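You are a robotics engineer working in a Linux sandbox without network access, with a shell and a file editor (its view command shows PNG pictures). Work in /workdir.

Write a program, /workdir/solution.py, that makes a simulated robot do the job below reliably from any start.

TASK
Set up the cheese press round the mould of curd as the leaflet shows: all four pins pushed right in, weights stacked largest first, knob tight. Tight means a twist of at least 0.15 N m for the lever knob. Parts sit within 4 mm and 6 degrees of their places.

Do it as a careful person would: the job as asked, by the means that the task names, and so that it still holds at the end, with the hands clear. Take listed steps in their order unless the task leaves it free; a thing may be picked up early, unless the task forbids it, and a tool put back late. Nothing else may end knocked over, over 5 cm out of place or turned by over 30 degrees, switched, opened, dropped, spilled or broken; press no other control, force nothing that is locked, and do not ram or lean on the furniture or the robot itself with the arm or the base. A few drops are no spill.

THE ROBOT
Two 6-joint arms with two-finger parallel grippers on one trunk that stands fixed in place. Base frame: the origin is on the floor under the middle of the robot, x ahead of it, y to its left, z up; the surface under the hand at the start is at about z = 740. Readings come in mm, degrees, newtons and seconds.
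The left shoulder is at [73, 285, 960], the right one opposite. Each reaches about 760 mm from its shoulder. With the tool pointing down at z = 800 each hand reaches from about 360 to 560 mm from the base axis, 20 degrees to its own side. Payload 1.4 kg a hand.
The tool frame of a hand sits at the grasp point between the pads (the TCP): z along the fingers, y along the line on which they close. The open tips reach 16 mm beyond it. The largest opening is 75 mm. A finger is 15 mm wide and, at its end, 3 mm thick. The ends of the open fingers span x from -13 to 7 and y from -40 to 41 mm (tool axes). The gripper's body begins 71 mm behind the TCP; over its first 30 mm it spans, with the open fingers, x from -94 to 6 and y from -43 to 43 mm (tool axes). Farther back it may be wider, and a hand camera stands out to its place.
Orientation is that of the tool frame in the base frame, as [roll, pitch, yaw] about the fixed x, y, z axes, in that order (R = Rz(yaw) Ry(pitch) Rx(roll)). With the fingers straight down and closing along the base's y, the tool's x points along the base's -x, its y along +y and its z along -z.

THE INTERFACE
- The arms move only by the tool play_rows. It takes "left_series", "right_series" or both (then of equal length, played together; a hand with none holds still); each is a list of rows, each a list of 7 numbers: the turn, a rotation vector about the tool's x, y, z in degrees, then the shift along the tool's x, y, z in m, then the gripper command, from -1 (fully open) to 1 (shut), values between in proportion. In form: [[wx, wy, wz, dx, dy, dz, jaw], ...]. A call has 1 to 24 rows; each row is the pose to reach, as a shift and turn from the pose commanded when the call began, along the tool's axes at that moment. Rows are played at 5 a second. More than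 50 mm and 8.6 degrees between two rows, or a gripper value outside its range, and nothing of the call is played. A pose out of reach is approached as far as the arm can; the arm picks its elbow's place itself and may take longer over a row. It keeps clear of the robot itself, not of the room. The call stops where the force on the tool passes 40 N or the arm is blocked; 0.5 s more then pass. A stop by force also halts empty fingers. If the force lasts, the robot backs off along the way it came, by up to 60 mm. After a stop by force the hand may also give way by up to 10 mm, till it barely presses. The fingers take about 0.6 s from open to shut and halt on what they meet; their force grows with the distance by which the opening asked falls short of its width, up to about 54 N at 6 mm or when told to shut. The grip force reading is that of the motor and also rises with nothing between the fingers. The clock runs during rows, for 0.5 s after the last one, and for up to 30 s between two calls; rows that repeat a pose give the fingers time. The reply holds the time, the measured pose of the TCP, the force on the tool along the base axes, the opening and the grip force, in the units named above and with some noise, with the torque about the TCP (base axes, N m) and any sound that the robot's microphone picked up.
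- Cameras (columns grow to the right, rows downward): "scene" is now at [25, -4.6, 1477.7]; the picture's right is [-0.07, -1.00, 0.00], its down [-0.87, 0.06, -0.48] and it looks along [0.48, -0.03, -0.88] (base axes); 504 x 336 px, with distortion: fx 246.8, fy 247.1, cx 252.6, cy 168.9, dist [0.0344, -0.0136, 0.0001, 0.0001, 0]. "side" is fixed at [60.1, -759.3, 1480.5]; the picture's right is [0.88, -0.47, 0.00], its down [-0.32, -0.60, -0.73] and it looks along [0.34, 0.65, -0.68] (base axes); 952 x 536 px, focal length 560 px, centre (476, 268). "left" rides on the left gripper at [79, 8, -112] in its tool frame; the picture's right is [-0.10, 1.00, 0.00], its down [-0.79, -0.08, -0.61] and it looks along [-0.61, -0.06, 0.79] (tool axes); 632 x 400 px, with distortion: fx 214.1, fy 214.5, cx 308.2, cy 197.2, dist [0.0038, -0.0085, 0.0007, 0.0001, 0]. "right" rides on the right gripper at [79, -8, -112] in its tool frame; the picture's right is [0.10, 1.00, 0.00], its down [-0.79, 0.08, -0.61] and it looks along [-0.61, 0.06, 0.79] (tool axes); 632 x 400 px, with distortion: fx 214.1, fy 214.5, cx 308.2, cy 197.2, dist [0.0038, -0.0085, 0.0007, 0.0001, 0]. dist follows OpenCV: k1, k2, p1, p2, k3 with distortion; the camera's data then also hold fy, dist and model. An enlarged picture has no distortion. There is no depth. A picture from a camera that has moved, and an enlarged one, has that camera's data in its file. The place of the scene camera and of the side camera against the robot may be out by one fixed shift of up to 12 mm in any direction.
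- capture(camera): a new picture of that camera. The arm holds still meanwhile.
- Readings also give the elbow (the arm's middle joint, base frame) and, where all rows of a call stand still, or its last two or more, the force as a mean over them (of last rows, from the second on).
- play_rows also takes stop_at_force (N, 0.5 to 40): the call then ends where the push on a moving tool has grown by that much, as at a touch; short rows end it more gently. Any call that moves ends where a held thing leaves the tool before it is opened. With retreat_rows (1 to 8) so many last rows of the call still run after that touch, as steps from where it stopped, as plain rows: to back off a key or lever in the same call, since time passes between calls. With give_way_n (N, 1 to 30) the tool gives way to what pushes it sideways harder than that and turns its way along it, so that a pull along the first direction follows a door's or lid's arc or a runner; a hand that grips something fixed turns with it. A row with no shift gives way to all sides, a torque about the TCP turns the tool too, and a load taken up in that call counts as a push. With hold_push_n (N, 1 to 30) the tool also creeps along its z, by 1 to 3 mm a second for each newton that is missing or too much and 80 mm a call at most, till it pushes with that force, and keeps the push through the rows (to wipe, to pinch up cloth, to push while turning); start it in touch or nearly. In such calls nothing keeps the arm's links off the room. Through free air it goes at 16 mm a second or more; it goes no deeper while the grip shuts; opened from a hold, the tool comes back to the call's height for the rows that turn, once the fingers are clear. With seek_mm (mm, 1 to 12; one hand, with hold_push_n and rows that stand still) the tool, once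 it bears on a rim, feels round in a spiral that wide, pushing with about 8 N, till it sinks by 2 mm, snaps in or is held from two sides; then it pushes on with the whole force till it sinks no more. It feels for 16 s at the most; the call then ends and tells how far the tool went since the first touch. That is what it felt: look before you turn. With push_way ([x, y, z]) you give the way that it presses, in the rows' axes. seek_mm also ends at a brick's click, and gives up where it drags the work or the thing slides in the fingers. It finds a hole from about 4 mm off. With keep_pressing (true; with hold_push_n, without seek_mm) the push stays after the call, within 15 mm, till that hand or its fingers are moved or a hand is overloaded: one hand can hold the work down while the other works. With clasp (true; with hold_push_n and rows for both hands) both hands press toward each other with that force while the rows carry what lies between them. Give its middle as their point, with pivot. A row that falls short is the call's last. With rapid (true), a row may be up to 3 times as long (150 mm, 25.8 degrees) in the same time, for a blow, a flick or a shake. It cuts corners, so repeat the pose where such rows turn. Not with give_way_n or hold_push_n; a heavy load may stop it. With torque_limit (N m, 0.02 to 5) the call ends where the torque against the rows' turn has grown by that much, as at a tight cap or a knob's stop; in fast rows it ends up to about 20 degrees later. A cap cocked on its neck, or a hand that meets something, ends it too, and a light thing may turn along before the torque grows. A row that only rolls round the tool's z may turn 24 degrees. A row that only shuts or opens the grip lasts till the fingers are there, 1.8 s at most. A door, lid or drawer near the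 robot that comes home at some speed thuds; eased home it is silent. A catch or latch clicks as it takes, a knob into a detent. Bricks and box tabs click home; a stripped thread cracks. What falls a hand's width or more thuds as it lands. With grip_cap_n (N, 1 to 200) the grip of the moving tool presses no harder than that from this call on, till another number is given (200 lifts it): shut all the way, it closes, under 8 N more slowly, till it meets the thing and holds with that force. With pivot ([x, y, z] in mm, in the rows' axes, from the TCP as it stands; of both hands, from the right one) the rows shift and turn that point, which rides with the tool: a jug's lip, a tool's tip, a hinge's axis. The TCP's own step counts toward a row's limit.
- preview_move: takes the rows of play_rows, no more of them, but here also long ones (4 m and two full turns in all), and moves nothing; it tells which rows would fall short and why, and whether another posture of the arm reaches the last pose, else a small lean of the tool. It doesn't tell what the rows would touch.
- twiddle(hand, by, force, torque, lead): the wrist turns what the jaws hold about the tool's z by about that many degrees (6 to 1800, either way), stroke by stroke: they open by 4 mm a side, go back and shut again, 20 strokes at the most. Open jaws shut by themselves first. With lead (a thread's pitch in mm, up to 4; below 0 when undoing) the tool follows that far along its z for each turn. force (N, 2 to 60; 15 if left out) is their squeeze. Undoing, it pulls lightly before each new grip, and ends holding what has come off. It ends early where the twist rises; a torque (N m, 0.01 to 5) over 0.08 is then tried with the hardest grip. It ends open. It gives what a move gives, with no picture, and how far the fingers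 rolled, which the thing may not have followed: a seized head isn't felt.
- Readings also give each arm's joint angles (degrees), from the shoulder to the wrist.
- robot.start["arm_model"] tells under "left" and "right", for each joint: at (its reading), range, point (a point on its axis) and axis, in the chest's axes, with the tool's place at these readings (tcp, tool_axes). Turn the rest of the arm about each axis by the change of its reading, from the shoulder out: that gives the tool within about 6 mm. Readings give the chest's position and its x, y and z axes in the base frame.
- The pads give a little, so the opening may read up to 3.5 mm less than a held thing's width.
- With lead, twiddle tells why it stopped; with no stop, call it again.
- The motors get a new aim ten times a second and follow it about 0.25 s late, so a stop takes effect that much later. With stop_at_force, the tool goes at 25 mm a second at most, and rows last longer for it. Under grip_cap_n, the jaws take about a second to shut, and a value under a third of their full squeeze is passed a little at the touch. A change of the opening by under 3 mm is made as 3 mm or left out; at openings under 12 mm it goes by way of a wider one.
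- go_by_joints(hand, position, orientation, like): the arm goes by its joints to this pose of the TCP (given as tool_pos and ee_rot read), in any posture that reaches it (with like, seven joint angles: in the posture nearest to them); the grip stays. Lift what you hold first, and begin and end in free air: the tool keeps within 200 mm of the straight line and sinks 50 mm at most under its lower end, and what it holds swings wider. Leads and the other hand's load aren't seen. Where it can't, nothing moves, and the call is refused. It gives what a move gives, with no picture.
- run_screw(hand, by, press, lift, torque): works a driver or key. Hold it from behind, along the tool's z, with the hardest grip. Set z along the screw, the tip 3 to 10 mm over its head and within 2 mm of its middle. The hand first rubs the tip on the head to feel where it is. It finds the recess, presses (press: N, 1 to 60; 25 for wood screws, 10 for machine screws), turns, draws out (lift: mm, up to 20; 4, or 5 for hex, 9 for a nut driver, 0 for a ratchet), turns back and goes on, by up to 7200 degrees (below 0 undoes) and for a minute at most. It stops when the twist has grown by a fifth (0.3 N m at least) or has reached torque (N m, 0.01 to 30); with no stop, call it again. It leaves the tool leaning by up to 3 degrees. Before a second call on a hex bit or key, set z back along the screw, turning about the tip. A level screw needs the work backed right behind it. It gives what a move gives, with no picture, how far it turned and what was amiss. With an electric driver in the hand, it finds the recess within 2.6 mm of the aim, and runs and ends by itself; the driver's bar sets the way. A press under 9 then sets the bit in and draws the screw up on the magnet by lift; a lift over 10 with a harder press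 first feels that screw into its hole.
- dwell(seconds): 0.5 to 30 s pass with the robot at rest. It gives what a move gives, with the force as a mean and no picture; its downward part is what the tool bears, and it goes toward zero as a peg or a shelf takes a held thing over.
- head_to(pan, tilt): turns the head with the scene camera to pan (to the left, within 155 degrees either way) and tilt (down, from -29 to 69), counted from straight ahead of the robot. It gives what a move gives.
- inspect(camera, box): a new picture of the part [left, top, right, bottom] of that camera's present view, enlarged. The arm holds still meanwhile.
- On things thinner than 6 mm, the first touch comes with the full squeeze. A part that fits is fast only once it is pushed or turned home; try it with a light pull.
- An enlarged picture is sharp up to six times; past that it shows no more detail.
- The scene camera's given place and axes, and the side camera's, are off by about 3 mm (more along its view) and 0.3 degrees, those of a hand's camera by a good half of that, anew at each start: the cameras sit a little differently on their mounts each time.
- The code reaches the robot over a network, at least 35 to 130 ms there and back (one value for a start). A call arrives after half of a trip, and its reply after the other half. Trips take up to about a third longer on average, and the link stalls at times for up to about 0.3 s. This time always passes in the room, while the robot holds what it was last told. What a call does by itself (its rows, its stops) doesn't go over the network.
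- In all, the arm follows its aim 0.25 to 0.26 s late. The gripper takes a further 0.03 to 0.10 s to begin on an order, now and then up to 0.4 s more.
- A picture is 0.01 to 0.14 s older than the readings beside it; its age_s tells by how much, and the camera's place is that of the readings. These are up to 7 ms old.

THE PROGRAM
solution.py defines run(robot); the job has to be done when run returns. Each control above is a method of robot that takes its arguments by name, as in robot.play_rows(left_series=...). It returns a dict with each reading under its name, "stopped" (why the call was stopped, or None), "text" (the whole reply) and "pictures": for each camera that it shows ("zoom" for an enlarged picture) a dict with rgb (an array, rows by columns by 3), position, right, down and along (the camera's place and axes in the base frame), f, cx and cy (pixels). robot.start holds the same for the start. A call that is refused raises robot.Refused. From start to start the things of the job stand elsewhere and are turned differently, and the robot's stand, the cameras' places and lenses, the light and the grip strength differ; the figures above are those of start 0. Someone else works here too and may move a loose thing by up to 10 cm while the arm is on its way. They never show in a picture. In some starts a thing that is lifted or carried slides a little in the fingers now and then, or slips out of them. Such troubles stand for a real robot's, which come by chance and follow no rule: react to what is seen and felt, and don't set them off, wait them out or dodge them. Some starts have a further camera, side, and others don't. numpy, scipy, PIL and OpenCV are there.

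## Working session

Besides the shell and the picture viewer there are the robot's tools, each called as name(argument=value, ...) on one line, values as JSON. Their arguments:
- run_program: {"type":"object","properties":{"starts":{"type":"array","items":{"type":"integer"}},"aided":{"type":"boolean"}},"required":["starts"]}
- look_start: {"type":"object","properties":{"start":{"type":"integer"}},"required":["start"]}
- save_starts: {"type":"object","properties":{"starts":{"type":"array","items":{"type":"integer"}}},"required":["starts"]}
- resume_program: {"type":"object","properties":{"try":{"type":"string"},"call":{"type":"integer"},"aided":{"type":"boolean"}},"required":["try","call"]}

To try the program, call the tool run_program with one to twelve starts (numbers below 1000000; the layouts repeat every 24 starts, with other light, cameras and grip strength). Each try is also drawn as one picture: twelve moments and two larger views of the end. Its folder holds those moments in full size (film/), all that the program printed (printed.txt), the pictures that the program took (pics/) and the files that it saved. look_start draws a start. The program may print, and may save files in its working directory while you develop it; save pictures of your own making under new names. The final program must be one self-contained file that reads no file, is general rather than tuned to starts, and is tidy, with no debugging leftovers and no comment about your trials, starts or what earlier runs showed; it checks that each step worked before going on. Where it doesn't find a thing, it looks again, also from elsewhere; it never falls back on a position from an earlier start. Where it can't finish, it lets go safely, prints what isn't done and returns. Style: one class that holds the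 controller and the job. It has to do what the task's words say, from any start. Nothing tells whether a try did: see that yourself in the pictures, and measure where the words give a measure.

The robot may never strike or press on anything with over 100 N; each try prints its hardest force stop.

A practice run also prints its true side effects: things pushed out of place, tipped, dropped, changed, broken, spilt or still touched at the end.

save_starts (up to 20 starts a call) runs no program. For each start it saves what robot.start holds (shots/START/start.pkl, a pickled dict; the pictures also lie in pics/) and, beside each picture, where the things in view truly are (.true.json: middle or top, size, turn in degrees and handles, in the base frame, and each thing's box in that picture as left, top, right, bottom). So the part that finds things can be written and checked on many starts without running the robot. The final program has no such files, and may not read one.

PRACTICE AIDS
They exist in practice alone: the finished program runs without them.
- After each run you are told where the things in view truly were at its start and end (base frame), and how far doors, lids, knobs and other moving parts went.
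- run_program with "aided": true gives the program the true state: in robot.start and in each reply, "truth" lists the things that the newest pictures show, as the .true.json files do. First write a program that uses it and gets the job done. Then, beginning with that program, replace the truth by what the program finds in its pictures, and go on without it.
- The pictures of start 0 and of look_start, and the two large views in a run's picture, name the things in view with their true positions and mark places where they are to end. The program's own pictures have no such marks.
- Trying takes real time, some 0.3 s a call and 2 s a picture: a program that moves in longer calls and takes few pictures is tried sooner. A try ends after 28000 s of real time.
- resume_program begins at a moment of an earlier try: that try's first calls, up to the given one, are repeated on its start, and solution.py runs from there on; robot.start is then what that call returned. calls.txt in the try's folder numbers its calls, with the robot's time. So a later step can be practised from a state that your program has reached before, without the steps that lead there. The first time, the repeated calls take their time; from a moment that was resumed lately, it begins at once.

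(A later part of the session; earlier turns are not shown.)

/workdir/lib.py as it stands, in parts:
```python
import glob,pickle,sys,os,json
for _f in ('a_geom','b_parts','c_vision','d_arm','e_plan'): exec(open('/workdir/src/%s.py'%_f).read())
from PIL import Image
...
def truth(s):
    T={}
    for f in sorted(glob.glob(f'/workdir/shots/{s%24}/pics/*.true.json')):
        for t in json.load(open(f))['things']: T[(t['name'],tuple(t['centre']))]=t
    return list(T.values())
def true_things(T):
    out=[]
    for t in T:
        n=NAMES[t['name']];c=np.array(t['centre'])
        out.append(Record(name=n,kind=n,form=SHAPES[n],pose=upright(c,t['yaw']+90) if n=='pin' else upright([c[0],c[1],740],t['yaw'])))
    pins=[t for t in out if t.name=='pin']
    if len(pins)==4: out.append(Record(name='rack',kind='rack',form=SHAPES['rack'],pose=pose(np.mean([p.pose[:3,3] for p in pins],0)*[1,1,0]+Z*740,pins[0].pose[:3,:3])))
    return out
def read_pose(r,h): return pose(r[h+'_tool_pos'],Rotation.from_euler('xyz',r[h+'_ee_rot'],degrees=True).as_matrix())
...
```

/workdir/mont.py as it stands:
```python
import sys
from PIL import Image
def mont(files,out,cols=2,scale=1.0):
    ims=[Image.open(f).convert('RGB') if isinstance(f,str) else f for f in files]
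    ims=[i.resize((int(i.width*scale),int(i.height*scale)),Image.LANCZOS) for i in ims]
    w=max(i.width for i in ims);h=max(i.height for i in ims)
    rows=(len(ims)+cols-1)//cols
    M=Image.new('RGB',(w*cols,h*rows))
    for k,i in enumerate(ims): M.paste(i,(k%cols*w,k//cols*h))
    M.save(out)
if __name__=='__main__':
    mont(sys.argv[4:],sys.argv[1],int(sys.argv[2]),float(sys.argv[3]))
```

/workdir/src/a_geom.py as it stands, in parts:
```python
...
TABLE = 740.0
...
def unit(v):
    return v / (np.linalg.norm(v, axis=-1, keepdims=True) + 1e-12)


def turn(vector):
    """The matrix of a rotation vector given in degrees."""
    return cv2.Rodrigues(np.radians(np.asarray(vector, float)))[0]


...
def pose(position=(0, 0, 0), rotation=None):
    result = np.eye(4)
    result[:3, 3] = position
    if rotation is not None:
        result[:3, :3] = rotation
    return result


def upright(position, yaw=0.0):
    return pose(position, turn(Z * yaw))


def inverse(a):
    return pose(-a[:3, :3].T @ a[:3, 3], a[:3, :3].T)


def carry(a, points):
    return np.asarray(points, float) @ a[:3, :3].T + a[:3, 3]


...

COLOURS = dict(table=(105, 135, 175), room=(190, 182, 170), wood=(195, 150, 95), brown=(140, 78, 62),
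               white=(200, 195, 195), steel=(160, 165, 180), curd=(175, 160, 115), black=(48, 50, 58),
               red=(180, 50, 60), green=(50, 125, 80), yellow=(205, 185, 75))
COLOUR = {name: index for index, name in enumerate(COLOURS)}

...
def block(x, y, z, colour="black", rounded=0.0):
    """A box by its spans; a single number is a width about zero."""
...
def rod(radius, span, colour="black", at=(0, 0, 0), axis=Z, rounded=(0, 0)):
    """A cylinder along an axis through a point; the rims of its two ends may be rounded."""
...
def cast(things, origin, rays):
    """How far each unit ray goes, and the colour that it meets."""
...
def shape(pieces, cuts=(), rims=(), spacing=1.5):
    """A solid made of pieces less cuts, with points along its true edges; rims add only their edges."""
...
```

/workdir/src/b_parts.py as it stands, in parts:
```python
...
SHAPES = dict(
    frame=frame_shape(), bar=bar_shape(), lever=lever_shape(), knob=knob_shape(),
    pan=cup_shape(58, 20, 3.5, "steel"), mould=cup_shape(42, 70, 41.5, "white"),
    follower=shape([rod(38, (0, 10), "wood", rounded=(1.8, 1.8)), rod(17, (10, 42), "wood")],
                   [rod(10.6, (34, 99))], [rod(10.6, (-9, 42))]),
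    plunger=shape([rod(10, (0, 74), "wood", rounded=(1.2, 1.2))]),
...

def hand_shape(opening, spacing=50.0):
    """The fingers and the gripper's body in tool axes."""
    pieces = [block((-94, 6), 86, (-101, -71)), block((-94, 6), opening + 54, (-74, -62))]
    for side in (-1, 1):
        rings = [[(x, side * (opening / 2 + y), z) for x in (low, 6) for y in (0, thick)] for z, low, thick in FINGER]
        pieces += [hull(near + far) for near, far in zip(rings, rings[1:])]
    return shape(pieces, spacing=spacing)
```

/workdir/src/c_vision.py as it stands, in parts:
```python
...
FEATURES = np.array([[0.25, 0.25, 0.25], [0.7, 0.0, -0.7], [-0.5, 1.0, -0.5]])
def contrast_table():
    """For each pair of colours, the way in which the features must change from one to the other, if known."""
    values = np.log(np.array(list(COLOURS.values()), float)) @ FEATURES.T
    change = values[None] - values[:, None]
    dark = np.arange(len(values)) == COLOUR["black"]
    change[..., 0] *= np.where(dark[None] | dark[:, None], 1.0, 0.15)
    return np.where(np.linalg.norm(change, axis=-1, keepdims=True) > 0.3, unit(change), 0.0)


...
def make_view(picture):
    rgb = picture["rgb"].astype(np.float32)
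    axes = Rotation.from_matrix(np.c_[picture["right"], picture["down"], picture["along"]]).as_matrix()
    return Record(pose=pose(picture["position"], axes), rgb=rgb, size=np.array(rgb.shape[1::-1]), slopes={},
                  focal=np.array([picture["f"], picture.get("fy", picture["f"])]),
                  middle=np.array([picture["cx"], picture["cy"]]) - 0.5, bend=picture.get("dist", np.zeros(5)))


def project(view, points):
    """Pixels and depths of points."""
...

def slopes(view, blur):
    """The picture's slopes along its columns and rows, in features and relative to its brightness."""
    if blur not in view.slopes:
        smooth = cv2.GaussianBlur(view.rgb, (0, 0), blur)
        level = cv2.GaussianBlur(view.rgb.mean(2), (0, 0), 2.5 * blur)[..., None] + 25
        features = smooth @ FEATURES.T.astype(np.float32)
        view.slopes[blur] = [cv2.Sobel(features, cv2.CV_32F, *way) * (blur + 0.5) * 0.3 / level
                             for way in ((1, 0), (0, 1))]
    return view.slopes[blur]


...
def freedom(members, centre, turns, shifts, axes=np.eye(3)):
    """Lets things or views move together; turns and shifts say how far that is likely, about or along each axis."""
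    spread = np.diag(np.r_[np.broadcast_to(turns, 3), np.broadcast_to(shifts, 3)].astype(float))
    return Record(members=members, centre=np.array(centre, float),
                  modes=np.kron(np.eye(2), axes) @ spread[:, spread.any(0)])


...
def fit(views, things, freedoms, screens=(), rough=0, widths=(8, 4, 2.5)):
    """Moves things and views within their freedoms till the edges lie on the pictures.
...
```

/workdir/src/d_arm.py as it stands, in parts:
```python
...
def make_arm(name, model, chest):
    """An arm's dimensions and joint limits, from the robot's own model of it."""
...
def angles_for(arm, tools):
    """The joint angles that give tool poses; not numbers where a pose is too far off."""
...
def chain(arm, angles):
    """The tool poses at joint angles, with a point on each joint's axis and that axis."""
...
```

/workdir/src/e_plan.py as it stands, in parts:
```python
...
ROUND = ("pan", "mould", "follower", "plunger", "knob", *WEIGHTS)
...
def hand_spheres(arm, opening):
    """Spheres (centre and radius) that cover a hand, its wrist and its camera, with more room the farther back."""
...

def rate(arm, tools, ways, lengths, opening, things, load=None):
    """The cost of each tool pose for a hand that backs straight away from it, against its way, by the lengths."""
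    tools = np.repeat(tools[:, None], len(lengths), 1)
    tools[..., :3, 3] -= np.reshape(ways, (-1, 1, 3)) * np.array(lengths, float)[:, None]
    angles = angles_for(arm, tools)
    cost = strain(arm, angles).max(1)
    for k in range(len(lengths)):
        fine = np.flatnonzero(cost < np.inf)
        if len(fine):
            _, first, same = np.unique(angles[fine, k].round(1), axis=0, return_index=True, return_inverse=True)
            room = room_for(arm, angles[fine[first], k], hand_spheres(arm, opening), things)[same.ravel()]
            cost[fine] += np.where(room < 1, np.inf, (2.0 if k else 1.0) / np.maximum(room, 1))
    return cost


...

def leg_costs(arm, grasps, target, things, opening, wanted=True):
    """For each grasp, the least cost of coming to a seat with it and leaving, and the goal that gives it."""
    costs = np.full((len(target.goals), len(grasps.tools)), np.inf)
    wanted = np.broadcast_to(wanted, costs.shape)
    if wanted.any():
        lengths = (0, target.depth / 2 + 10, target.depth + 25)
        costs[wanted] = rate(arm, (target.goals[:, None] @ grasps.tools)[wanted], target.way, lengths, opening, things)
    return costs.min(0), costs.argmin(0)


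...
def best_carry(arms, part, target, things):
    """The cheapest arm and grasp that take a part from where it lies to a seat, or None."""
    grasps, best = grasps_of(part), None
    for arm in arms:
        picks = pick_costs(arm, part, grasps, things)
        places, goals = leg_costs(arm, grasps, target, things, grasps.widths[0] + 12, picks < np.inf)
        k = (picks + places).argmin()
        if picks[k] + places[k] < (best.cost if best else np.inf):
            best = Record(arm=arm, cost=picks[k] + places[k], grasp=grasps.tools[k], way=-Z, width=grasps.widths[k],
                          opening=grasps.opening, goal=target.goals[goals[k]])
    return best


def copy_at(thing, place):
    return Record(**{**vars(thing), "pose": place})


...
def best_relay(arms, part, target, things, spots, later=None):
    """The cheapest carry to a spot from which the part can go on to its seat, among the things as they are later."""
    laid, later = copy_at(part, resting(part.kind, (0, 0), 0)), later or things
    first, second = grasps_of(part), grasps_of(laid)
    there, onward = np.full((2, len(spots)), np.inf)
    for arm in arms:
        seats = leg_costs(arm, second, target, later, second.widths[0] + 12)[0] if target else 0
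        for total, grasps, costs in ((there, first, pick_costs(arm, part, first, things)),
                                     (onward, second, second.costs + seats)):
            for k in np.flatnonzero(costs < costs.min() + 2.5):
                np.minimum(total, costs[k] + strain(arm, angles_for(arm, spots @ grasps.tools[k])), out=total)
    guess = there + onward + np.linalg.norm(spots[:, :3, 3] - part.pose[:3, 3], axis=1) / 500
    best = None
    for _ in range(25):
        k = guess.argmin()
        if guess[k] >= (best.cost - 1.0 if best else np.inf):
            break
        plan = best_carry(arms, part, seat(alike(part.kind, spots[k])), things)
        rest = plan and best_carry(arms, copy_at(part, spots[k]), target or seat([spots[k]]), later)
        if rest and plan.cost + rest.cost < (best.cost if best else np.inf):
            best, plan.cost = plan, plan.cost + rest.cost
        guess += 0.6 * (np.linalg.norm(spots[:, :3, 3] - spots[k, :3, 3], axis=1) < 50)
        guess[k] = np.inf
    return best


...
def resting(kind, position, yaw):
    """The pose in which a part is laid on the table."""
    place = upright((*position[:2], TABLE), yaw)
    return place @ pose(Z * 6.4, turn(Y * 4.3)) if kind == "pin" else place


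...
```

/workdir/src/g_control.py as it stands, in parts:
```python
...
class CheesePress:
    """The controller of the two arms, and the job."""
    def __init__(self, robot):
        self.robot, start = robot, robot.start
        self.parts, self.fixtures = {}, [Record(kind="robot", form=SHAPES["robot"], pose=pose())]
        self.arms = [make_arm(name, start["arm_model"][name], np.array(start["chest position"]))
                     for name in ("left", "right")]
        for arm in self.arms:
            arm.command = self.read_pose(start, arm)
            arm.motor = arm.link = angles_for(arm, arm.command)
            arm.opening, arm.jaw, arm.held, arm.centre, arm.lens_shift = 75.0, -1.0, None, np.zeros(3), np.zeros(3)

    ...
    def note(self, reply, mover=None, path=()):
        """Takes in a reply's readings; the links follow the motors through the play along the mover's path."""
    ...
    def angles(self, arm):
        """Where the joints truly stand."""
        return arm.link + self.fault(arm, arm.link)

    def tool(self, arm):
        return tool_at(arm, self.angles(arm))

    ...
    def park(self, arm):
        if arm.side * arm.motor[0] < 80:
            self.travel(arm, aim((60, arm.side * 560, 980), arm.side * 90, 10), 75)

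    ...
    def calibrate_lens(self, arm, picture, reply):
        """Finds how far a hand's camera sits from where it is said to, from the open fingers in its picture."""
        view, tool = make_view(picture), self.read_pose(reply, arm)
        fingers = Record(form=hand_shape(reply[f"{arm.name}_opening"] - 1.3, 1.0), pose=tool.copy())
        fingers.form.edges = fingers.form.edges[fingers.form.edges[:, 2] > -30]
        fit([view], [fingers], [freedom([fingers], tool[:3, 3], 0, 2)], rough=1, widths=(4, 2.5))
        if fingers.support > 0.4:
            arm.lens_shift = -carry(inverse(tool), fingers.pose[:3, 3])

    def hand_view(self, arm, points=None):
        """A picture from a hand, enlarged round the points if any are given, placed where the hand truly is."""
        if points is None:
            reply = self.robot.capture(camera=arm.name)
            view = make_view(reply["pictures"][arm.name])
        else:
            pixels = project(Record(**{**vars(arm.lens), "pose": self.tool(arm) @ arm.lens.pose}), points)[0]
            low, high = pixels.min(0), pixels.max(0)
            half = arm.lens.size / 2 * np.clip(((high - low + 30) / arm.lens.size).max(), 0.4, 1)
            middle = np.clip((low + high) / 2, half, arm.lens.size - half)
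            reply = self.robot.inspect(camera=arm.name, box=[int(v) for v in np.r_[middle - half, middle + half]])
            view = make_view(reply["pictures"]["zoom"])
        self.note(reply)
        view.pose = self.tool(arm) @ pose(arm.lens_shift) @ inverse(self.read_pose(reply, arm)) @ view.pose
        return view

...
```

```bash
cd /workdir && cat > t15.py <<'E'
from lib import *
names=list(COLOURS); S={n:[] for n in names}; TB=[]
for s in range(24):
    d=pickle.load(open(f'shots/{s}/start.pkl','rb')); th=true_things(truth(s))
    for cam in('scene','left','right'):
        v=make_view(d['pictures'][cam]); scr=[]
        for h in('left','right'):
            a=make_arm(h,d['arm_model'][h],np.array(d['chest position'])); T,P,A=chain(a,angles_for(a,read_pose(d,h)))
            if h==cam: hand=Record(form=hand_shape(75),pose=T); scr.append(hand)
            else:
                ball=shape([rod(75,(-75,75))],spacing=99)
                scr+=[Record(form=ball,pose=pose(p)) for p in [*np.linspace(P[1],P[2],5),*np.linspace(P[2]+Z*50,P[3],5),P[4],carry(T,[-44,0,-80]),carry(T,[40,0,-110]),carry(T,[-20,0,-20])]]
        fit([v],th,[freedom([v],v.pose[:3,3],.4,8) if cam=='scene' else freedom([v,hand],hand.pose[:3,3],3,6)],scr,rough=1)
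        st=1 if cam=='scene' else 2
        px=np.stack(np.meshgrid(np.arange(0,v.size[0],st),np.arange(0,v.size[1],st)),-1); f=(px-v.middle)/v.focal; g=f/(1+v.bend[0]*(f**2).sum(-1,keepdims=True)+v.bend[1]*(f**2).sum(-1,keepdims=True)**2)
        R=unit(np.concatenate([g,np.ones_like(g[...,:1])],-1)@v.pose[:3,:3].T).reshape(-1,3); e=v.pose[:3,3]
        reach,col=cast(th,e,R); r2,_=cast(scr,e,R); hit=e+R*((740-e[2])/np.minimum(R[:,2:],-1e-3))
        col[(r2<1e4)|((col==0)&((hit[:,0]<250)|(hit[:,0]>650)|(abs(hit[:,1])>600)))]=1
        col=col.reshape(px.shape[:2]); F=(np.log(cv2.GaussianBlur(v.rgb,(0,0),.7)+10)@FEATURES.T)[::st,::st]
        if (col==0).sum()<500: continue
        tb=np.median(F[col==0],0); TB.append(tb)
        for k,n in enumerate(names):
            m=cv2.erode((col==k).astype(np.uint8),np.ones((3,3)))>0
            if m.sum()>5 and n!='room': x=F[m]-tb; S[n].append(x[np.random.randint(len(x),size=200)])
print('table abs',np.mean(TB,0),np.std(TB,0),np.min(TB,0),np.max(TB,0))
for n,x in S.items():
    if x:
        x=np.vstack(x); print('%-7s'%n,len(x)//200,np.percentile(x,50,0),'p5',np.percentile(x,5,0),'p95',np.percentile(x,95,0))
E
OMP_NUM_THREADS=1 python t15.py
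```

```text
table abs [ 3.76 -0.26  0.  ] [0.09 0.04 0.01] [ 3.52 -0.34 -0.03] [ 3.93 -0.11  0.04]
table   72 [ 0. -0.  0.] p5 [-0.41 -0.07 -0.03] p95 [0.09 0.15 0.01]
wood    72 [0.05 0.53 0.04] p5 [-0.66  0.4   0.01] p95 [0.2  0.86 0.07]
brown   72 [-0.19  0.55 -0.13] p5 [-0.95  0.43 -0.19] p95 [-0.05  0.7  -0.09]
white   51 [-0.03  0.31 -0.01] p5 [-0.38  0.18 -0.03] p95 [0.22 0.58 0.09]
steel   66 [ 0.17  0.18 -0.02] p5 [-0.51 -0.03 -0.11] p95 [ 0.34  0.31 -0.  ]
black   62 [-0.38  0.05 -0.05] p5 [-1.   -0.02 -0.07] p95 [-0.21  0.11 -0.03]
red     29 [-0.19  0.65 -0.41] p5 [-0.66  0.48 -0.55] p95 [-0.02  0.96 -0.3 ]
green   48 [-0.19  0.04  0.33] p5 [-0.67 -0.04  0.22] p95 [-0.05  0.09  0.5 ]
yellow  41 [0.15 0.61 0.16] p5 [-0.47  0.51  0.11] p95 [0.22 0.86 0.26]
```

```bash
cd /workdir && python - <<'E'
s=open('src/a_geom.py').read()
a=s.index('COLOURS = dict('); b=s.index('COLOUR = {name')
s=s[:a]+'''# Colours are given against the table's: brightness, red over blue and green over both, in logarithms.
COLOURS = dict(table=(0, 0, 0), room=(0.2, 0.4, 0.03), wood=(0, 0.6, 0.04), brown=(-0.3, 0.57, -0.14),
               white=(0, 0.35, 0), steel=(0.15, 0.17, -0.03), curd=(0.1, 0.55, 0.08), black=(-0.55, 0.05, -0.05),
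               red=(-0.25, 0.7, -0.42), green=(-0.25, 0.04, 0.35), yellow=(0.1, 0.65, 0.17))
'''+s[b:]
open('src/a_geom.py','w').write(s)
s=open('src/c_vision.py').read()
s=s.replace("values = np.log(np.array(list(COLOURS.values()), float)) @ FEATURES.T","values = np.array(list(COLOURS.values()), float)")
open('src/c_vision.py','w').write(s)
s=open('src/b_parts.py').read()
s=s.replace('''def hand_shape(''','''RACK_PLACES = [pose((0, y, 9)) for y in (-62.3, -20.8, 20.8, 62.3)]
SHAPES["full rack"] = shape([block((-21.2, 32.2), 166, (0, 4), "wood")] + [
    rod(radius, span, "steel", place[:3, 3], X) for place in RACK_PLACES for radius, span in ((8, (-35, -21.3)), (4, (-21.3, 35)))])


def hand_shape(''')
open('src/b_parts.py','w').write(s)
s=open('src/e_plan.py').read()
s=s.replace('''def rate(arm, tools, ways, lengths, opening, things, load=None):
    """The cost of each tool pose for a hand that backs straight away from it, against its way, by the lengths."""
''','''def rate(arm, tools, ways, lengths, openings, things):
    """The cost of each tool pose for a hand that backs straight away from it, against its way, by the lengths."""
    spheres = np.unique(np.vstack([hand_spheres(arm, opening) for opening in np.atleast_1d(openings)]), axis=0)
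''').replace("hand_spheres(arm, opening), things)[same","spheres, things)[same")
s=s.replace("grasps.widths[0] + 12, picks","grasps.widths[0] + np.array([0, 12]), picks").replace("second.widths[0] + 12)","second.widths[0] + np.array([0, 12]))")
s=s.replace("def leg_costs(arm, grasps, target, things, opening,","def leg_costs(arm, grasps, target, things, openings,").replace("lengths, opening, things)\n    return costs.min","lengths, openings, things)\n    return costs.min")
open('src/e_plan.py','w').write(s)
E
cat > src/f_search.py <<'E'


# ------------------------------------------------------------------------------------------ searching

WORK_AREA, CELL = np.array([(130, -830), (900, 830)]), 3.0


def in_view(view, points, margin=0):
    pixels, depth = project(view, points)
    return (depth > 20) & (pixels > margin).all(-1) & (pixels < view.size - 1 - margin).all(-1)


def grid(area, height):
    xs, ys = np.meshgrid(*[np.arange(low, high, CELL) for low, high in area.T], indexing="ij")
    return np.stack([xs, ys, 0 * xs + TABLE + height], -1)


def colour_shares(view):
    """For each pixel, how well it goes with each colour."""
    if not hasattr(view, "shares"):
        features = np.log(cv2.GaussianBlur(view.rgb, (0, 0), 0.7) + 10) @ FEATURES.T.astype(np.float32)
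        points = grid(np.array([(250, -600), (650, 600)]), 0)[::4, ::4]
        columns, rows = project(view, points[in_view(view, points)])[0].astype(int).T
        samples = features[rows, columns]
        blue = samples[(samples[:, 1] < -0.1) & (samples[:, 0] > 3.2)]
        features -= np.median(blue, 0) if len(blue) > 50 else (3.76, -0.26, 0)
        means = np.array(list(COLOURS.values()), np.float32)
        spreads = np.float32([0.27, 0.075, 0.03]) + np.abs(means) * np.float32([0, 0.15, 0.2])
        view.shares = [np.exp(-0.25 * (((features - mean) / spread) ** 2).sum(-1)) for mean, spread in zip(means, spreads)]
        for index in range(1, len(means)):
            view.shares[index] *= view.shares[index] / (view.shares[index] + view.shares[0] + 1e-3)
    return view.shares


def covered(view, things):
    """The pixels that the things take up."""
    mask = np.zeros(view.size[::-1], np.uint8)
    for thing in things:
        for piece in thing.form.pieces:
            corners = piece.corners if piece.planes is not None else carry(piece.frame, [
                (piece.radius * np.cos(a), piece.radius * np.sin(a), z) for a in np.arange(16) * np.pi / 8 for z in piece.span])
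            pixels, depth = project(view, carry(thing.pose, corners))
            if depth.min() > 5:
                cv2.fillConvexPoly(mask, cv2.convexHull(pixels.round().astype(np.int32)), 1)
    return cv2.dilate(mask, np.ones((3, 3))) > 0


def plan_view(views, masks, area, height, colour):
    """A colour's share over a level plane; later views go over earlier ones, and hidden places count little."""
    points, unknown = grid(area, height), 0.6 if colour == COLOUR["table"] else 0.1
    result = np.full(points.shape[:2], unknown / 2, np.float32)
    for view, mask in zip(views, masks):
        shares = np.where(mask, np.float32(unknown), colour_shares(view)[colour])
        found = cv2.remap(shares, project(view, points)[0].astype(np.float32), None, cv2.INTER_LINEAR)
        result = np.where(in_view(view, points), found, result)
    return result


def template(form, lie):
    """Points on top of a shape as it lies, and on the table round it, with their colours and weights."""
    spacing = np.clip(form.radius / 16, 3, 14)
    xs = np.arange(-2 * form.radius - 12, 2 * form.radius + 12, spacing)
    points = np.stack(np.meshgrid(xs, xs, TABLE + 3e4), -1).reshape(-1, 3)
    rays = unit(points * (1, 1, 0) - Z * 3e4 * 0.25)
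    reach, colours = cast([Record(form=form, pose=lie)], Z * (TABLE + 7500), rays)
    inside = (reach < 1e4).reshape(len(xs), -1).astype(np.uint8)
    away = cv2.distanceTransform(1 - inside, cv2.DIST_L2, 3).ravel() * spacing
    points[:, 2] = np.where(reach < 1e4, np.round((7500 + reach * rays[:, 2]) / 4) * 4, 0)
    rows = []
    for chosen, weight in ((away == 0, 0.6), ((away > 4) & (away < 8 + spacing), 0.4)):
        chosen = np.random.default_rng(0).permutation(np.flatnonzero(chosen))[:70]
        rows.append(np.c_[points[chosen], colours[chosen], np.full(len(chosen), weight / len(chosen))])
    return np.vstack(rows)


def likely_places(views, form, lie, yaws, known, area, count):
    """The poses at which a shape goes best with the pictures' colours, with their scores."""
    rows, masks, layers = template(form, lie), [covered(view, known) for view in views], {}
    pad = int(np.hypot(rows[:, 0], rows[:, 1]).max() / CELL) + 2
    size = np.array(grid(area, 0).shape[:2])
    wider = np.array([area[0] - pad * CELL, area[0] + (size + pad) * CELL])
    best, turned = np.zeros(size, np.float32), np.zeros(size)
    for yaw in yaws:
        score = np.zeros(size, np.float32)
        for (i, j), (height, colour, weight) in zip((rows[:, :3] @ turn(Z * yaw)[:2].T / CELL).round().astype(int) + pad, rows[:, 2:]):
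            if (height, colour) not in layers:
                layers[height, colour] = plan_view(views, masks, wider, height, int(colour))
            score += np.float32(weight) * layers[height, colour][i:i + size[0], j:j + size[1]]
        turned[score > best] = yaw
        best = np.maximum(best, score)
    found = []
    for _ in range(count):
        i, j = np.unravel_index(best.argmax(), size)
        found.append((best[i, j], upright(np.r_[area[0] + CELL * np.array([i, j]), 0], turned[i, j]) @ lie))
        cv2.circle(best, (int(j), int(i)), int(max(form.radius / 3, 14) / CELL), 0, -1)
    return found


def search(views, kind, known, area=WORK_AREA):
    """Looks for a thing on the table among the known ones; gives its likeliest pose and how sure that is."""
    form, best = SHAPES[kind], Record(score=0, pose=None)
    yaws = [0] if kind in ROUND else range(-30, 31, 5) if kind == "leaflet" else range(0, 360, 6 if form.radius > 60 else 15)
    places = likely_places(views, form, resting(kind, (0, 0), 0), yaws, known, area, 3)
    for share, place in places:
        if share < 0.8 * places[0][0]:
            break
        for yaw in dict(knob=(0, 30), frame=(0, 180), lever=(0, 180)).get(kind, (0,)):
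            thing = Record(form=form, pose=place @ upright((0, 0, 0), yaw))
            points = carry(thing.pose, np.vstack([form.low, form.high]))
            view = max(views, key=lambda v: (in_view(v, points).sum(), v.focal[0]))
            turns = 0 if kind in ROUND and kind != "knob" else min(300 / form.radius, 10)
            fit([view], [thing], [freedom([thing], thing.pose[:3, 3], (0, 0, turns), (4, 4, 0))], known, 1, (4, 2.5))
            score = share + thing.support * min(thing.seen / 15, 1)
            if score > best.score:
                best = Record(score=score, pose=thing.pose, share=share)
    return best


def table_outline(views):
    """The corners of the part of the table that the pictures show."""
    masks = [np.zeros(view.size[::-1], bool) for view in views]
    blue = (plan_view(views, masks, WORK_AREA, 0, COLOUR["table"]) > 0.5).astype(np.uint8)
    _, labels, stats, _ = cv2.connectedComponentsWithStats(cv2.morphologyEx(blue, cv2.MORPH_OPEN, np.ones((5, 5))))
    large = 1 + np.flatnonzero(stats[1:, cv2.CC_STAT_AREA] > 2000)
    return ConvexHull(WORK_AREA[0] + CELL * np.argwhere(np.isin(labels, large))).equations
E
cat > src/h_job.py <<'E'

    def head_view(self, points=None):
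        """A picture from the head, enlarged round the points if any are given."""
        if points is None:
            self.head = make_view(self.note(self.robot.capture(camera="scene"))["pictures"]["scene"])
            return copy_at(self.head, self.head_fault @ self.head.pose)
        box = zoom_box(self.head, points, 0.2)
        view = make_view(self.note(self.robot.inspect(camera="scene", box=box))["pictures"]["zoom"])
        return copy_at(view, self.head_fault @ view.pose)

    def table_views(self):
        for arm in self.arms:
            self.park(arm)
        self.note(self.robot.head_to(pan=0, tilt=60))
        return [self.head_view()] + [self.head_view(list(itertools.product((200, 800), (y - 250, y + 250), [TABLE])))
                                     for y in (-480, 480, 0)]
E
python - <<'E'
s=open('/workdir/src/c_vision.py').read()
s=s.replace('''def slopes(view, blur):''','''def zoom_box(view, points, least):
    """The part of a view that shows the points, no smaller than a share of it."""
    pixels = project(view, points)[0]
    low, high = pixels.min(0), pixels.max(0)
    half = view.size / 2 * np.clip(((high - low + 16) / view.size).max(), least, 1)
    middle = np.clip((low + high) / 2, half, view.size - half)
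    return [int(value) for value in np.r_[middle - half, middle + half]]


def slopes(view, blur):''')
open('/workdir/src/c_vision.py','w').write(s)
s=open('/workdir/src/g_control.py').read()
a=s.index("            pixels = project(Record(**{**vars(arm.lens)"); b=s.index('''            view = make_view(reply["pictures"]["zoom"])''')
s=s[:a]+'''            box = zoom_box(copy_at(arm.lens, self.tool(arm) @ arm.lens.pose), points, 0.4)
            reply = self.robot.inspect(camera=arm.name, box=box)
'''+s[b:]
s=s.replace('''        fingers = Record(form=hand_shape(reply''','''        arm.lens = copy_at(view, inverse(tool) @ view.pose)
        fingers = Record(form=hand_shape(reply''')
s=s.replace('''        self.arms = [make_arm(''','''        self.head_fault = pose()
        self.arms = [make_arm(''')
open('/workdir/src/g_control.py','w').write(s)
E
sed -i "s/'d_arm','e_plan')/'d_arm','e_plan','f_search')/" lib.py
cat > build.py <<'E'
import sys,glob
parts=[open(f).read() for f in sorted(glob.glob('/workdir/src/*.py'))]
src=''.join(parts)
for f in sys.argv[1:]: src+='\n\n'+open(f).read()
open('/workdir/solution.py','w').write(src); compile(src,'solution.py','exec'); print(src.count('\n'),'lines')
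E
cat > d1.py <<'E'
import pickle,time
def run(robot):
    t=time.time(); job=CheesePress(robot)
    job.fixtures.append(Record(kind='unknown',form=shape([block((360,900),1600,(740,965))],spacing=500),pose=pose()))
    views=job.table_views()
    for v in views: v.rgb=v.rgb.astype(np.uint8)
    pickle.dump(views,open('views.pkl','wb')); print('%.0f s'%(time.time()-t),[job.angles(a).round() for a in job.arms],[a.drag.mean.round(2) for a in job.arms])
E
python build.py d1.py
```

```text
1323 lines
```

run_program(starts=[1,10,20,22])

```text
start 1: the program crashed; ended at 13 s after 5 calls; force stops 0; side effects: none; picture: runs/012_start1/film.png
truly, at the start (base frame, mm): press frame middle [493.0, -56.0, 850.0], turned 86.0 degrees; whey pan middle [483.0, 217.0, 750.0], turned 10.0 degrees; cheese mould middle [333.0, 168.0, 775.0], turned -112.0 degrees; follower disc middle [319.0, 375.0, 761.0], turned -13.0 degrees; guide bar middle [338.0, -52.0, 749.0], turned -88.0 degrees; plunger rod middle [237.0, 245.0, 777.0], turned 42.0 degrees; press lever middle [235.0, 44.0, 781.0], turned 89.0 degrees; steel pin middle [308.0, -216.0, 749.0], turned -117.0 degrees; steel pin middle [289.0, -253.0, 749.0], turned -117.0 degrees; steel pin middle [270.0, -289.0, 749.0], turned -117.0 degrees; steel pin middle [251.0, -327.0, 749.0], turned -117.0 degrees; black weight middle [419.0, -297.0, 746.0], turned -173.0 degrees; red weight middle [694.0, -384.0, 746.0], turned -97.0 degrees; green weight middle [529.0, -312.0, 746.0], turned -35.0 degrees; yellow weight middle [459.0, -416.0, 746.0], turned -107.0 degrees; lever knob middle [542.0, -440.0, 754.0], turned -27.0 degrees
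truly, at the end (base frame, mm): press frame middle [493.0, -56.0, 850.0], turned 86.0 degrees; whey pan middle [483.0, 217.0, 750.0], turned 10.0 degrees; cheese mould middle [333.0, 168.0, 775.0], turned -112.0 degrees; follower disc middle [319.0, 375.0, 761.0], turned -13.0 degrees; guide bar middle [338.0, -52.0, 749.0], turned -88.0 degrees; plunger rod middle [237.0, 245.0, 777.0], turned 42.0 degrees; press lever middle [235.0, 44.0, 781.0], turned 89.0 degrees; steel pin middle [308.0, -216.0, 749.0], turned -117.0 degrees; steel pin middle [289.0, -253.0, 749.0], turned -117.0 degrees; steel pin middle [270.0, -289.0, 749.0], turned -117.0 degrees; steel pin middle [251.0, -327.0, 749.0], turned -117.0 degrees; black weight middle [419.0, -297.0, 746.0], turned -173.0 degrees; red weight middle [694.0, -384.0, 746.0], turned -97.0 degrees; green weight middle [529.0, -312.0, 746.0], turned -35.0 degrees; yellow weight middle [459.0, -416.0, 746.0], turned -107.0 degrees; lever knob middle [542.0, -440.0, 754.0], turned -27.0 degrees
Traceback (most recent call last):
  File "solution.py", line 1321, in run
    views=job.table_views()
  File "solution.py", line 1313, in table_views
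    return [self.head_view()] + [self.head_view(list(itertools.product((200, 800), (y - 250, y + 250), [TABLE])))
            ~~~~~~~~~~~~~~^^
  File "solution.py", line 1303, in head_view
    self.head = make_view(self.note(self.robot.capture(camera="scene"))["pictures"]["scene"])
                          ~~~~~~~~~^^^^^^^^^^^^^^^^^^^^^^^^^^^^^^^^^^^^
  File "solution.py", line 1113, in note
    motor = angles_for(arm, self.read_pose(reply, arm))
                            ~~~~~~~~~~~~~~^^^^^^^^^^^^
  File "solution.py", line 1107, in read_pose
    rotation = Rotation.from_euler("xyz", reply[f"{arm.name}_ee_rot"], degrees=True)
                                          ~~~~~^^^^^^^^^^^^^^^^^^^^^^
KeyError: 'left_ee_rot'

start 10: the program crashed; ended at 10 s after 4 calls; force stops 0; side effects: none; picture: runs/012_start10/film.png
truly, at the start (base frame, mm): press frame middle [446.0, 223.0, 850.0], turned -90.0 degrees; whey pan middle [546.0, 474.0, 750.0], turned 170.0 degrees; cheese mould middle [359.0, 508.0, 775.0], turned -120.0 degrees; follower disc middle [373.0, 722.0, 761.0], turned -26.0 degrees; guide bar middle [325.0, 260.0, 749.0], turned -90.0 degrees; plunger rod middle [601.0, 669.0, 777.0], turned 107.0 degrees; press lever middle [242.0, 281.0, 781.0], turned -83.0 degrees; steel pin middle [310.0, 42.0, 749.0], turned -86.0 degrees; steel pin middle [313.0, 0.0, 749.0], turned -86.0 degrees; steel pin middle [316.0, -41.0, 749.0], turned -86.0 degrees; steel pin middle [319.0, -83.0, 749.0], turned -86.0 degrees; black weight middle [439.0, -29.0, 746.0], turned -74.0 degrees; red weight middle [593.0, -44.0, 746.0], turned -88.0 degrees; green weight middle [588.0, 52.0, 746.0], turned 97.0 degrees; yellow weight middle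 [447.0, -132.0, 746.0], turned 166.0 degrees; lever knob middle [606.0, -203.0, 754.0], turned -97.0 degrees
truly, at the end (base frame, mm): press frame middle [446.0, 223.0, 850.0], turned -90.0 degrees; whey pan middle [546.0, 474.0, 750.0], turned 170.0 degrees; cheese mould middle [359.0, 508.0, 775.0], turned -120.0 degrees; follower disc middle [373.0, 722.0, 761.0], turned -26.0 degrees; guide bar middle [325.0, 260.0, 749.0], turned -90.0 degrees; plunger rod middle [601.0, 669.0, 777.0], turned 107.0 degrees; press lever middle [242.0, 281.0, 781.0], turned -83.0 degrees; steel pin middle [310.0, 42.0, 749.0], turned -86.0 degrees; steel pin middle [313.0, 0.0, 749.0], turned -86.0 degrees; steel pin middle [316.0, -41.0, 749.0], turned -86.0 degrees; steel pin middle [319.0, -83.0, 749.0], turned -86.0 degrees; black weight middle [439.0, -29.0, 746.0], turned -74.0 degrees; red weight middle [593.0, -44.0, 746.0], turned -88.0 degrees; green weight middle [588.0, 52.0, 746.0], turned 97.0 degrees; yellow weight middle [447.0, -132.0, 746.0], turned 166.0 degrees; lever knob middle [606.0, -203.0, 754.0], turned -97.0 degrees
Traceback (most recent call last):
  File "solution.py", line 1321, in run
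    views=job.table_views()
  File "solution.py", line 1313, in table_views
    return [self.head_view()] + [self.head_view(list(itertools.product((200, 800), (y - 250, y + 250), [TABLE])))
            ~~~~~~~~~~~~~~^^
  File "solution.py", line 1303, in head_view
    self.head = make_view(self.note(self.robot.capture(camera="scene"))["pictures"]["scene"])
                          ~~~~~~~~~^^^^^^^^^^^^^^^^^^^^^^^^^^^^^^^^^^^^
  File "solution.py", line 1113, in note
    motor = angles_for(arm, self.read_pose(reply, arm))
                            ~~~~~~~~~~~~~~^^^^^^^^^^^^
  File "solution.py", line 1107, in read_pose
    rotation = Rotation.from_euler("xyz", reply[f"{arm.name}_ee_rot"], degrees=True)
                                          ~~~~~^^^^^^^^^^^^^^^^^^^^^^
KeyError: 'left_ee_rot'

start 20: the program crashed; ended at 13 s after 5 calls; force stops 0; side effects: none; picture: runs/012_start20/film.png
truly, at the start (base frame, mm): press frame middle [510.0, 180.0, 850.0], turned -90.0 degrees; whey pan middle [707.0, 479.0, 750.0], turned -174.0 degrees; cheese mould middle [395.0, 493.0, 775.0], turned 151.0 degrees; follower disc middle [568.0, 623.0, 761.0], turned -23.0 degrees; guide bar middle [369.0, 256.0, 749.0], turned -80.0 degrees; plunger rod middle [646.0, 346.0, 777.0], turned -76.0 degrees; press lever middle [293.0, 283.0, 781.0], turned -90.0 degrees; steel pin middle [355.0, -20.0, 749.0], turned -86.0 degrees; steel pin middle [357.0, -62.0, 749.0], turned -86.0 degrees; steel pin middle [360.0, -103.0, 749.0], turned -86.0 degrees; steel pin middle [363.0, -145.0, 749.0], turned -86.0 degrees; black weight middle [463.0, -35.0, 746.0], turned -100.0 degrees; red weight middle [623.0, -56.0, 746.0], turned -47.0 degrees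; green weight middle [539.0, -43.0, 746.0], turned -82.0 degrees; yellow weight middle [446.0, -126.0, 746.0], turned -66.0 degrees; lever knob middle [423.0, -209.0, 754.0], turned -71.0 degrees
truly, at the end (base frame, mm): press frame middle [510.0, 180.0, 850.0], turned -90.0 degrees; whey pan middle [707.0, 479.0, 750.0], turned -174.0 degrees; cheese mould middle [395.0, 493.0, 775.0], turned 151.0 degrees; follower disc middle [568.0, 623.0, 761.0], turned -23.0 degrees; guide bar middle [369.0, 256.0, 749.0], turned -80.0 degrees; plunger rod middle [646.0, 346.0, 777.0], turned -76.0 degrees; press lever middle [293.0, 283.0, 781.0], turned -90.0 degrees; steel pin middle [355.0, -20.0, 749.0], turned -86.0 degrees; steel pin middle [357.0, -62.0, 749.0], turned -86.0 degrees; steel pin middle [360.0, -103.0, 749.0], turned -86.0 degrees; steel pin middle [363.0, -145.0, 749.0], turned -86.0 degrees; black weight middle [463.0, -35.0, 746.0], turned -100.0 degrees; red weight middle [623.0, -56.0, 746.0], turned -47.0 degrees; green weight middle [539.0, -43.0, 746.0], turned -82.0 degrees; yellow weight middle [446.0, -126.0, 746.0], turned -66.0 degrees; lever knob middle [423.0, -209.0, 754.0], turned -71.0 degrees
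Traceback (most recent call last):
  File "solution.py", line 1321, in run
    views=job.table_views()
  File "solution.py", line 1313, in table_views
    return [self.head_view()] + [self.head_view(list(itertools.product((200, 800), (y - 250, y + 250), [TABLE])))
            ~~~~~~~~~~~~~~^^
  File "solution.py", line 1303, in head_view
    self.head = make_view(self.note(self.robot.capture(camera="scene"))["pictures"]["scene"])
                          ~~~~~~~~~^^^^^^^^^^^^^^^^^^^^^^^^^^^^^^^^^^^^
  File "solution.py", line 1113, in note
    motor = angles_for(arm, self.read_pose(reply, arm))
                            ~~~~~~~~~~~~~~^^^^^^^^^^^^
  File "solution.py", line 1107, in read_pose
    rotation = Rotation.from_euler("xyz", reply[f"{arm.name}_ee_rot"], degrees=True)
                                          ~~~~~^^^^^^^^^^^^^^^^^^^^^^
KeyError: 'left_ee_rot'

start 22: the program crashed; ended at 14 s after 5 calls; force stops 0; side effects: none; picture: runs/012_start22/film.png
truly, at the start (base frame, mm): press frame middle [557.0, 171.0, 850.0], turned -99.0 degrees; whey pan middle [675.0, 496.0, 750.0], turned 124.0 degrees; cheese mould middle [444.0, 483.0, 775.0], turned -76.0 degrees; follower disc middle [400.0, 702.0, 761.0], turned -173.0 degrees; guide bar middle [387.0, 226.0, 749.0], turned -89.0 degrees; plunger rod middle [379.0, 631.0, 777.0], turned -1.0 degrees; press lever middle [296.0, 284.0, 781.0], turned -101.0 degrees; steel pin middle [339.0, -71.0, 749.0], turned -93.0 degrees; steel pin middle [337.0, -113.0, 749.0], turned -93.0 degrees; steel pin middle [335.0, -154.0, 749.0], turned -93.0 degrees; steel pin middle [333.0, -196.0, 749.0], turned -93.0 degrees; black weight middle [349.0, 36.0, 746.0], turned -89.0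 degrees; red weight middle [674.0, -154.0, 746.0], turned -9.0 degrees; green weight middle [517.0, -57.0, 746.0], turned 95.0 degrees; yellow weight middle [447.0, -86.0, 746.0], turned -55.0 degrees; lever knob middle [422.0, -261.0, 754.0], turned -165.0 degrees
truly, at the end (base frame, mm): press frame middle [557.0, 171.0, 850.0], turned -99.0 degrees; whey pan middle [675.0, 496.0, 750.0], turned 124.0 degrees; cheese mould middle [444.0, 483.0, 775.0], turned -76.0 degrees; follower disc middle [400.0, 702.0, 761.0], turned -173.0 degrees; guide bar middle [387.0, 226.0, 749.0], turned -89.0 degrees; plunger rod middle [379.0, 631.0, 777.0], turned -1.0 degrees; press lever middle [296.0, 284.0, 781.0], turned -101.0 degrees; steel pin middle [339.0, -71.0, 749.0], turned -93.0 degrees; steel pin middle [337.0, -113.0, 749.0], turned -93.0 degrees; steel pin middle [335.0, -154.0, 749.0], turned -93.0 degrees; steel pin middle [333.0, -196.0, 749.0], turned -93.0 degrees; black weight middle [349.0, 36.0, 746.0], turned -89.0 degrees; red weight middle [674.0, -154.0, 746.0], turned -9.0 degrees; green weight middle [517.0, -57.0, 746.0], turned 95.0 degrees; yellow weight middle [447.0, -86.0, 746.0], turned -55.0 degrees; lever knob middle [422.0, -261.0, 754.0], turned -165.0 degrees
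Traceback (most recent call last):
  File "solution.py", line 1321, in run
    views=job.table_views()
  File "solution.py", line 1313, in table_views
    return [self.head_view()] + [self.head_view(list(itertools.product((200, 800), (y - 250, y + 250), [TABLE])))
            ~~~~~~~~~~~~~~^^
  File "solution.py", line 1303, in head_view
    self.head = make_view(self.note(self.robot.capture(camera="scene"))["pictures"]["scene"])
                          ~~~~~~~~~^^^^^^^^^^^^^^^^^^^^^^^^^^^^^^^^^^^^
  File "solution.py", line 1113, in note
    motor = angles_for(arm, self.read_pose(reply, arm))
                            ~~~~~~~~~~~~~~^^^^^^^^^^^^
  File "solution.py", line 1107, in read_pose
    rotation = Rotation.from_euler("xyz", reply[f"{arm.name}_ee_rot"], degrees=True)
                                          ~~~~~^^^^^^^^^^^^^^^^^^^^^^
KeyError: 'left_ee_rot'
```

```bash
cd /workdir && cat runs/012_start1/calls.txt; grep -n "capture\|inspect" runs/008*/solution.py runs/005_start0/solution.py runs/004*/solution.py | head; cat runs/012_start1/pics/*scene.json | tail -30 | tr -d ' \n'; ls runs/012_start1/pics; python - <<'E'
import pickle
z=pickle.load(open('/workdir/runs/005_start0/zoom.pkl','rb')); print({k:v for k,v in z['scene:whey pan'].items() if k!='rgb'}); print({k:v for k,v in z['scene'].items() if k!='rgb'})
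E
```

```text
1 6.0 s play_rows
2 7.2 s play_rows
3 11.9 s play_rows
4 13.1 s head_to
5 13.1 s capture
runs/008_start0/solution.py:22:        r=robot.inspect(camera=cam,box=box) if box else robot.capture(camera=cam)
runs/005_start0/solution.py:13:        r=robot.capture(camera=cam)
runs/005_start0/solution.py:34:            r=robot.inspect(camera=cam,box=[x-w/2,y-h/2,x+w/2,y+h/2])
{"position":[24.8,8.9,1477.9],"right":[0.1244,-0.9922,0.0],"down":[-0.8675,-0.1087,-0.4853],"along":[0.4816,0.0604,-0.8743],"f":211.3,"cx":252.6,"cy":168.9,"fy":211.5,"dist":[0.0344,-0.0136,0.0001,0.0001,0],"model":"radial","age_s":0.039}{"position":[26.5,0.2,1479.0],"right":[0.0024,-1.0,0.0],"down":[-0.867,-0.0021,-0.4982],"along":[0.4982,0.0012,-0.867],"f":211.3,"cx":252.6,"cy":168.9,"fy":211.5,"dist":[0.0344,-0.0136,0.0001,0.0001,0],"model":"radial","age_s":0.052}000_left.json
000_left.png
000_right.json
000_right.png
000_scene.json
000_scene.png
000_side.json
000_side.png
007_scene.json
007_scene.png
{'position': array([ 2.660e+01, -1.000e-01,  1.479e+03]), 'right': array([-0.0019, -1.    ,  0.    ]), 'down': array([-0.8667,  0.0016, -0.4989]), 'along': array([ 0.4989, -0.0009, -0.8667]), 'f': 1464.9, 'cx': 737.3, 'cy': 264.7, 'age_s': 0.018}grep: runs/004*/solution.py: No such file or directory
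Traceback (most recent call last):
  File "<stdin>", line 2, in <module>
AttributeError: 'tuple' object has no attribute 'items'
```

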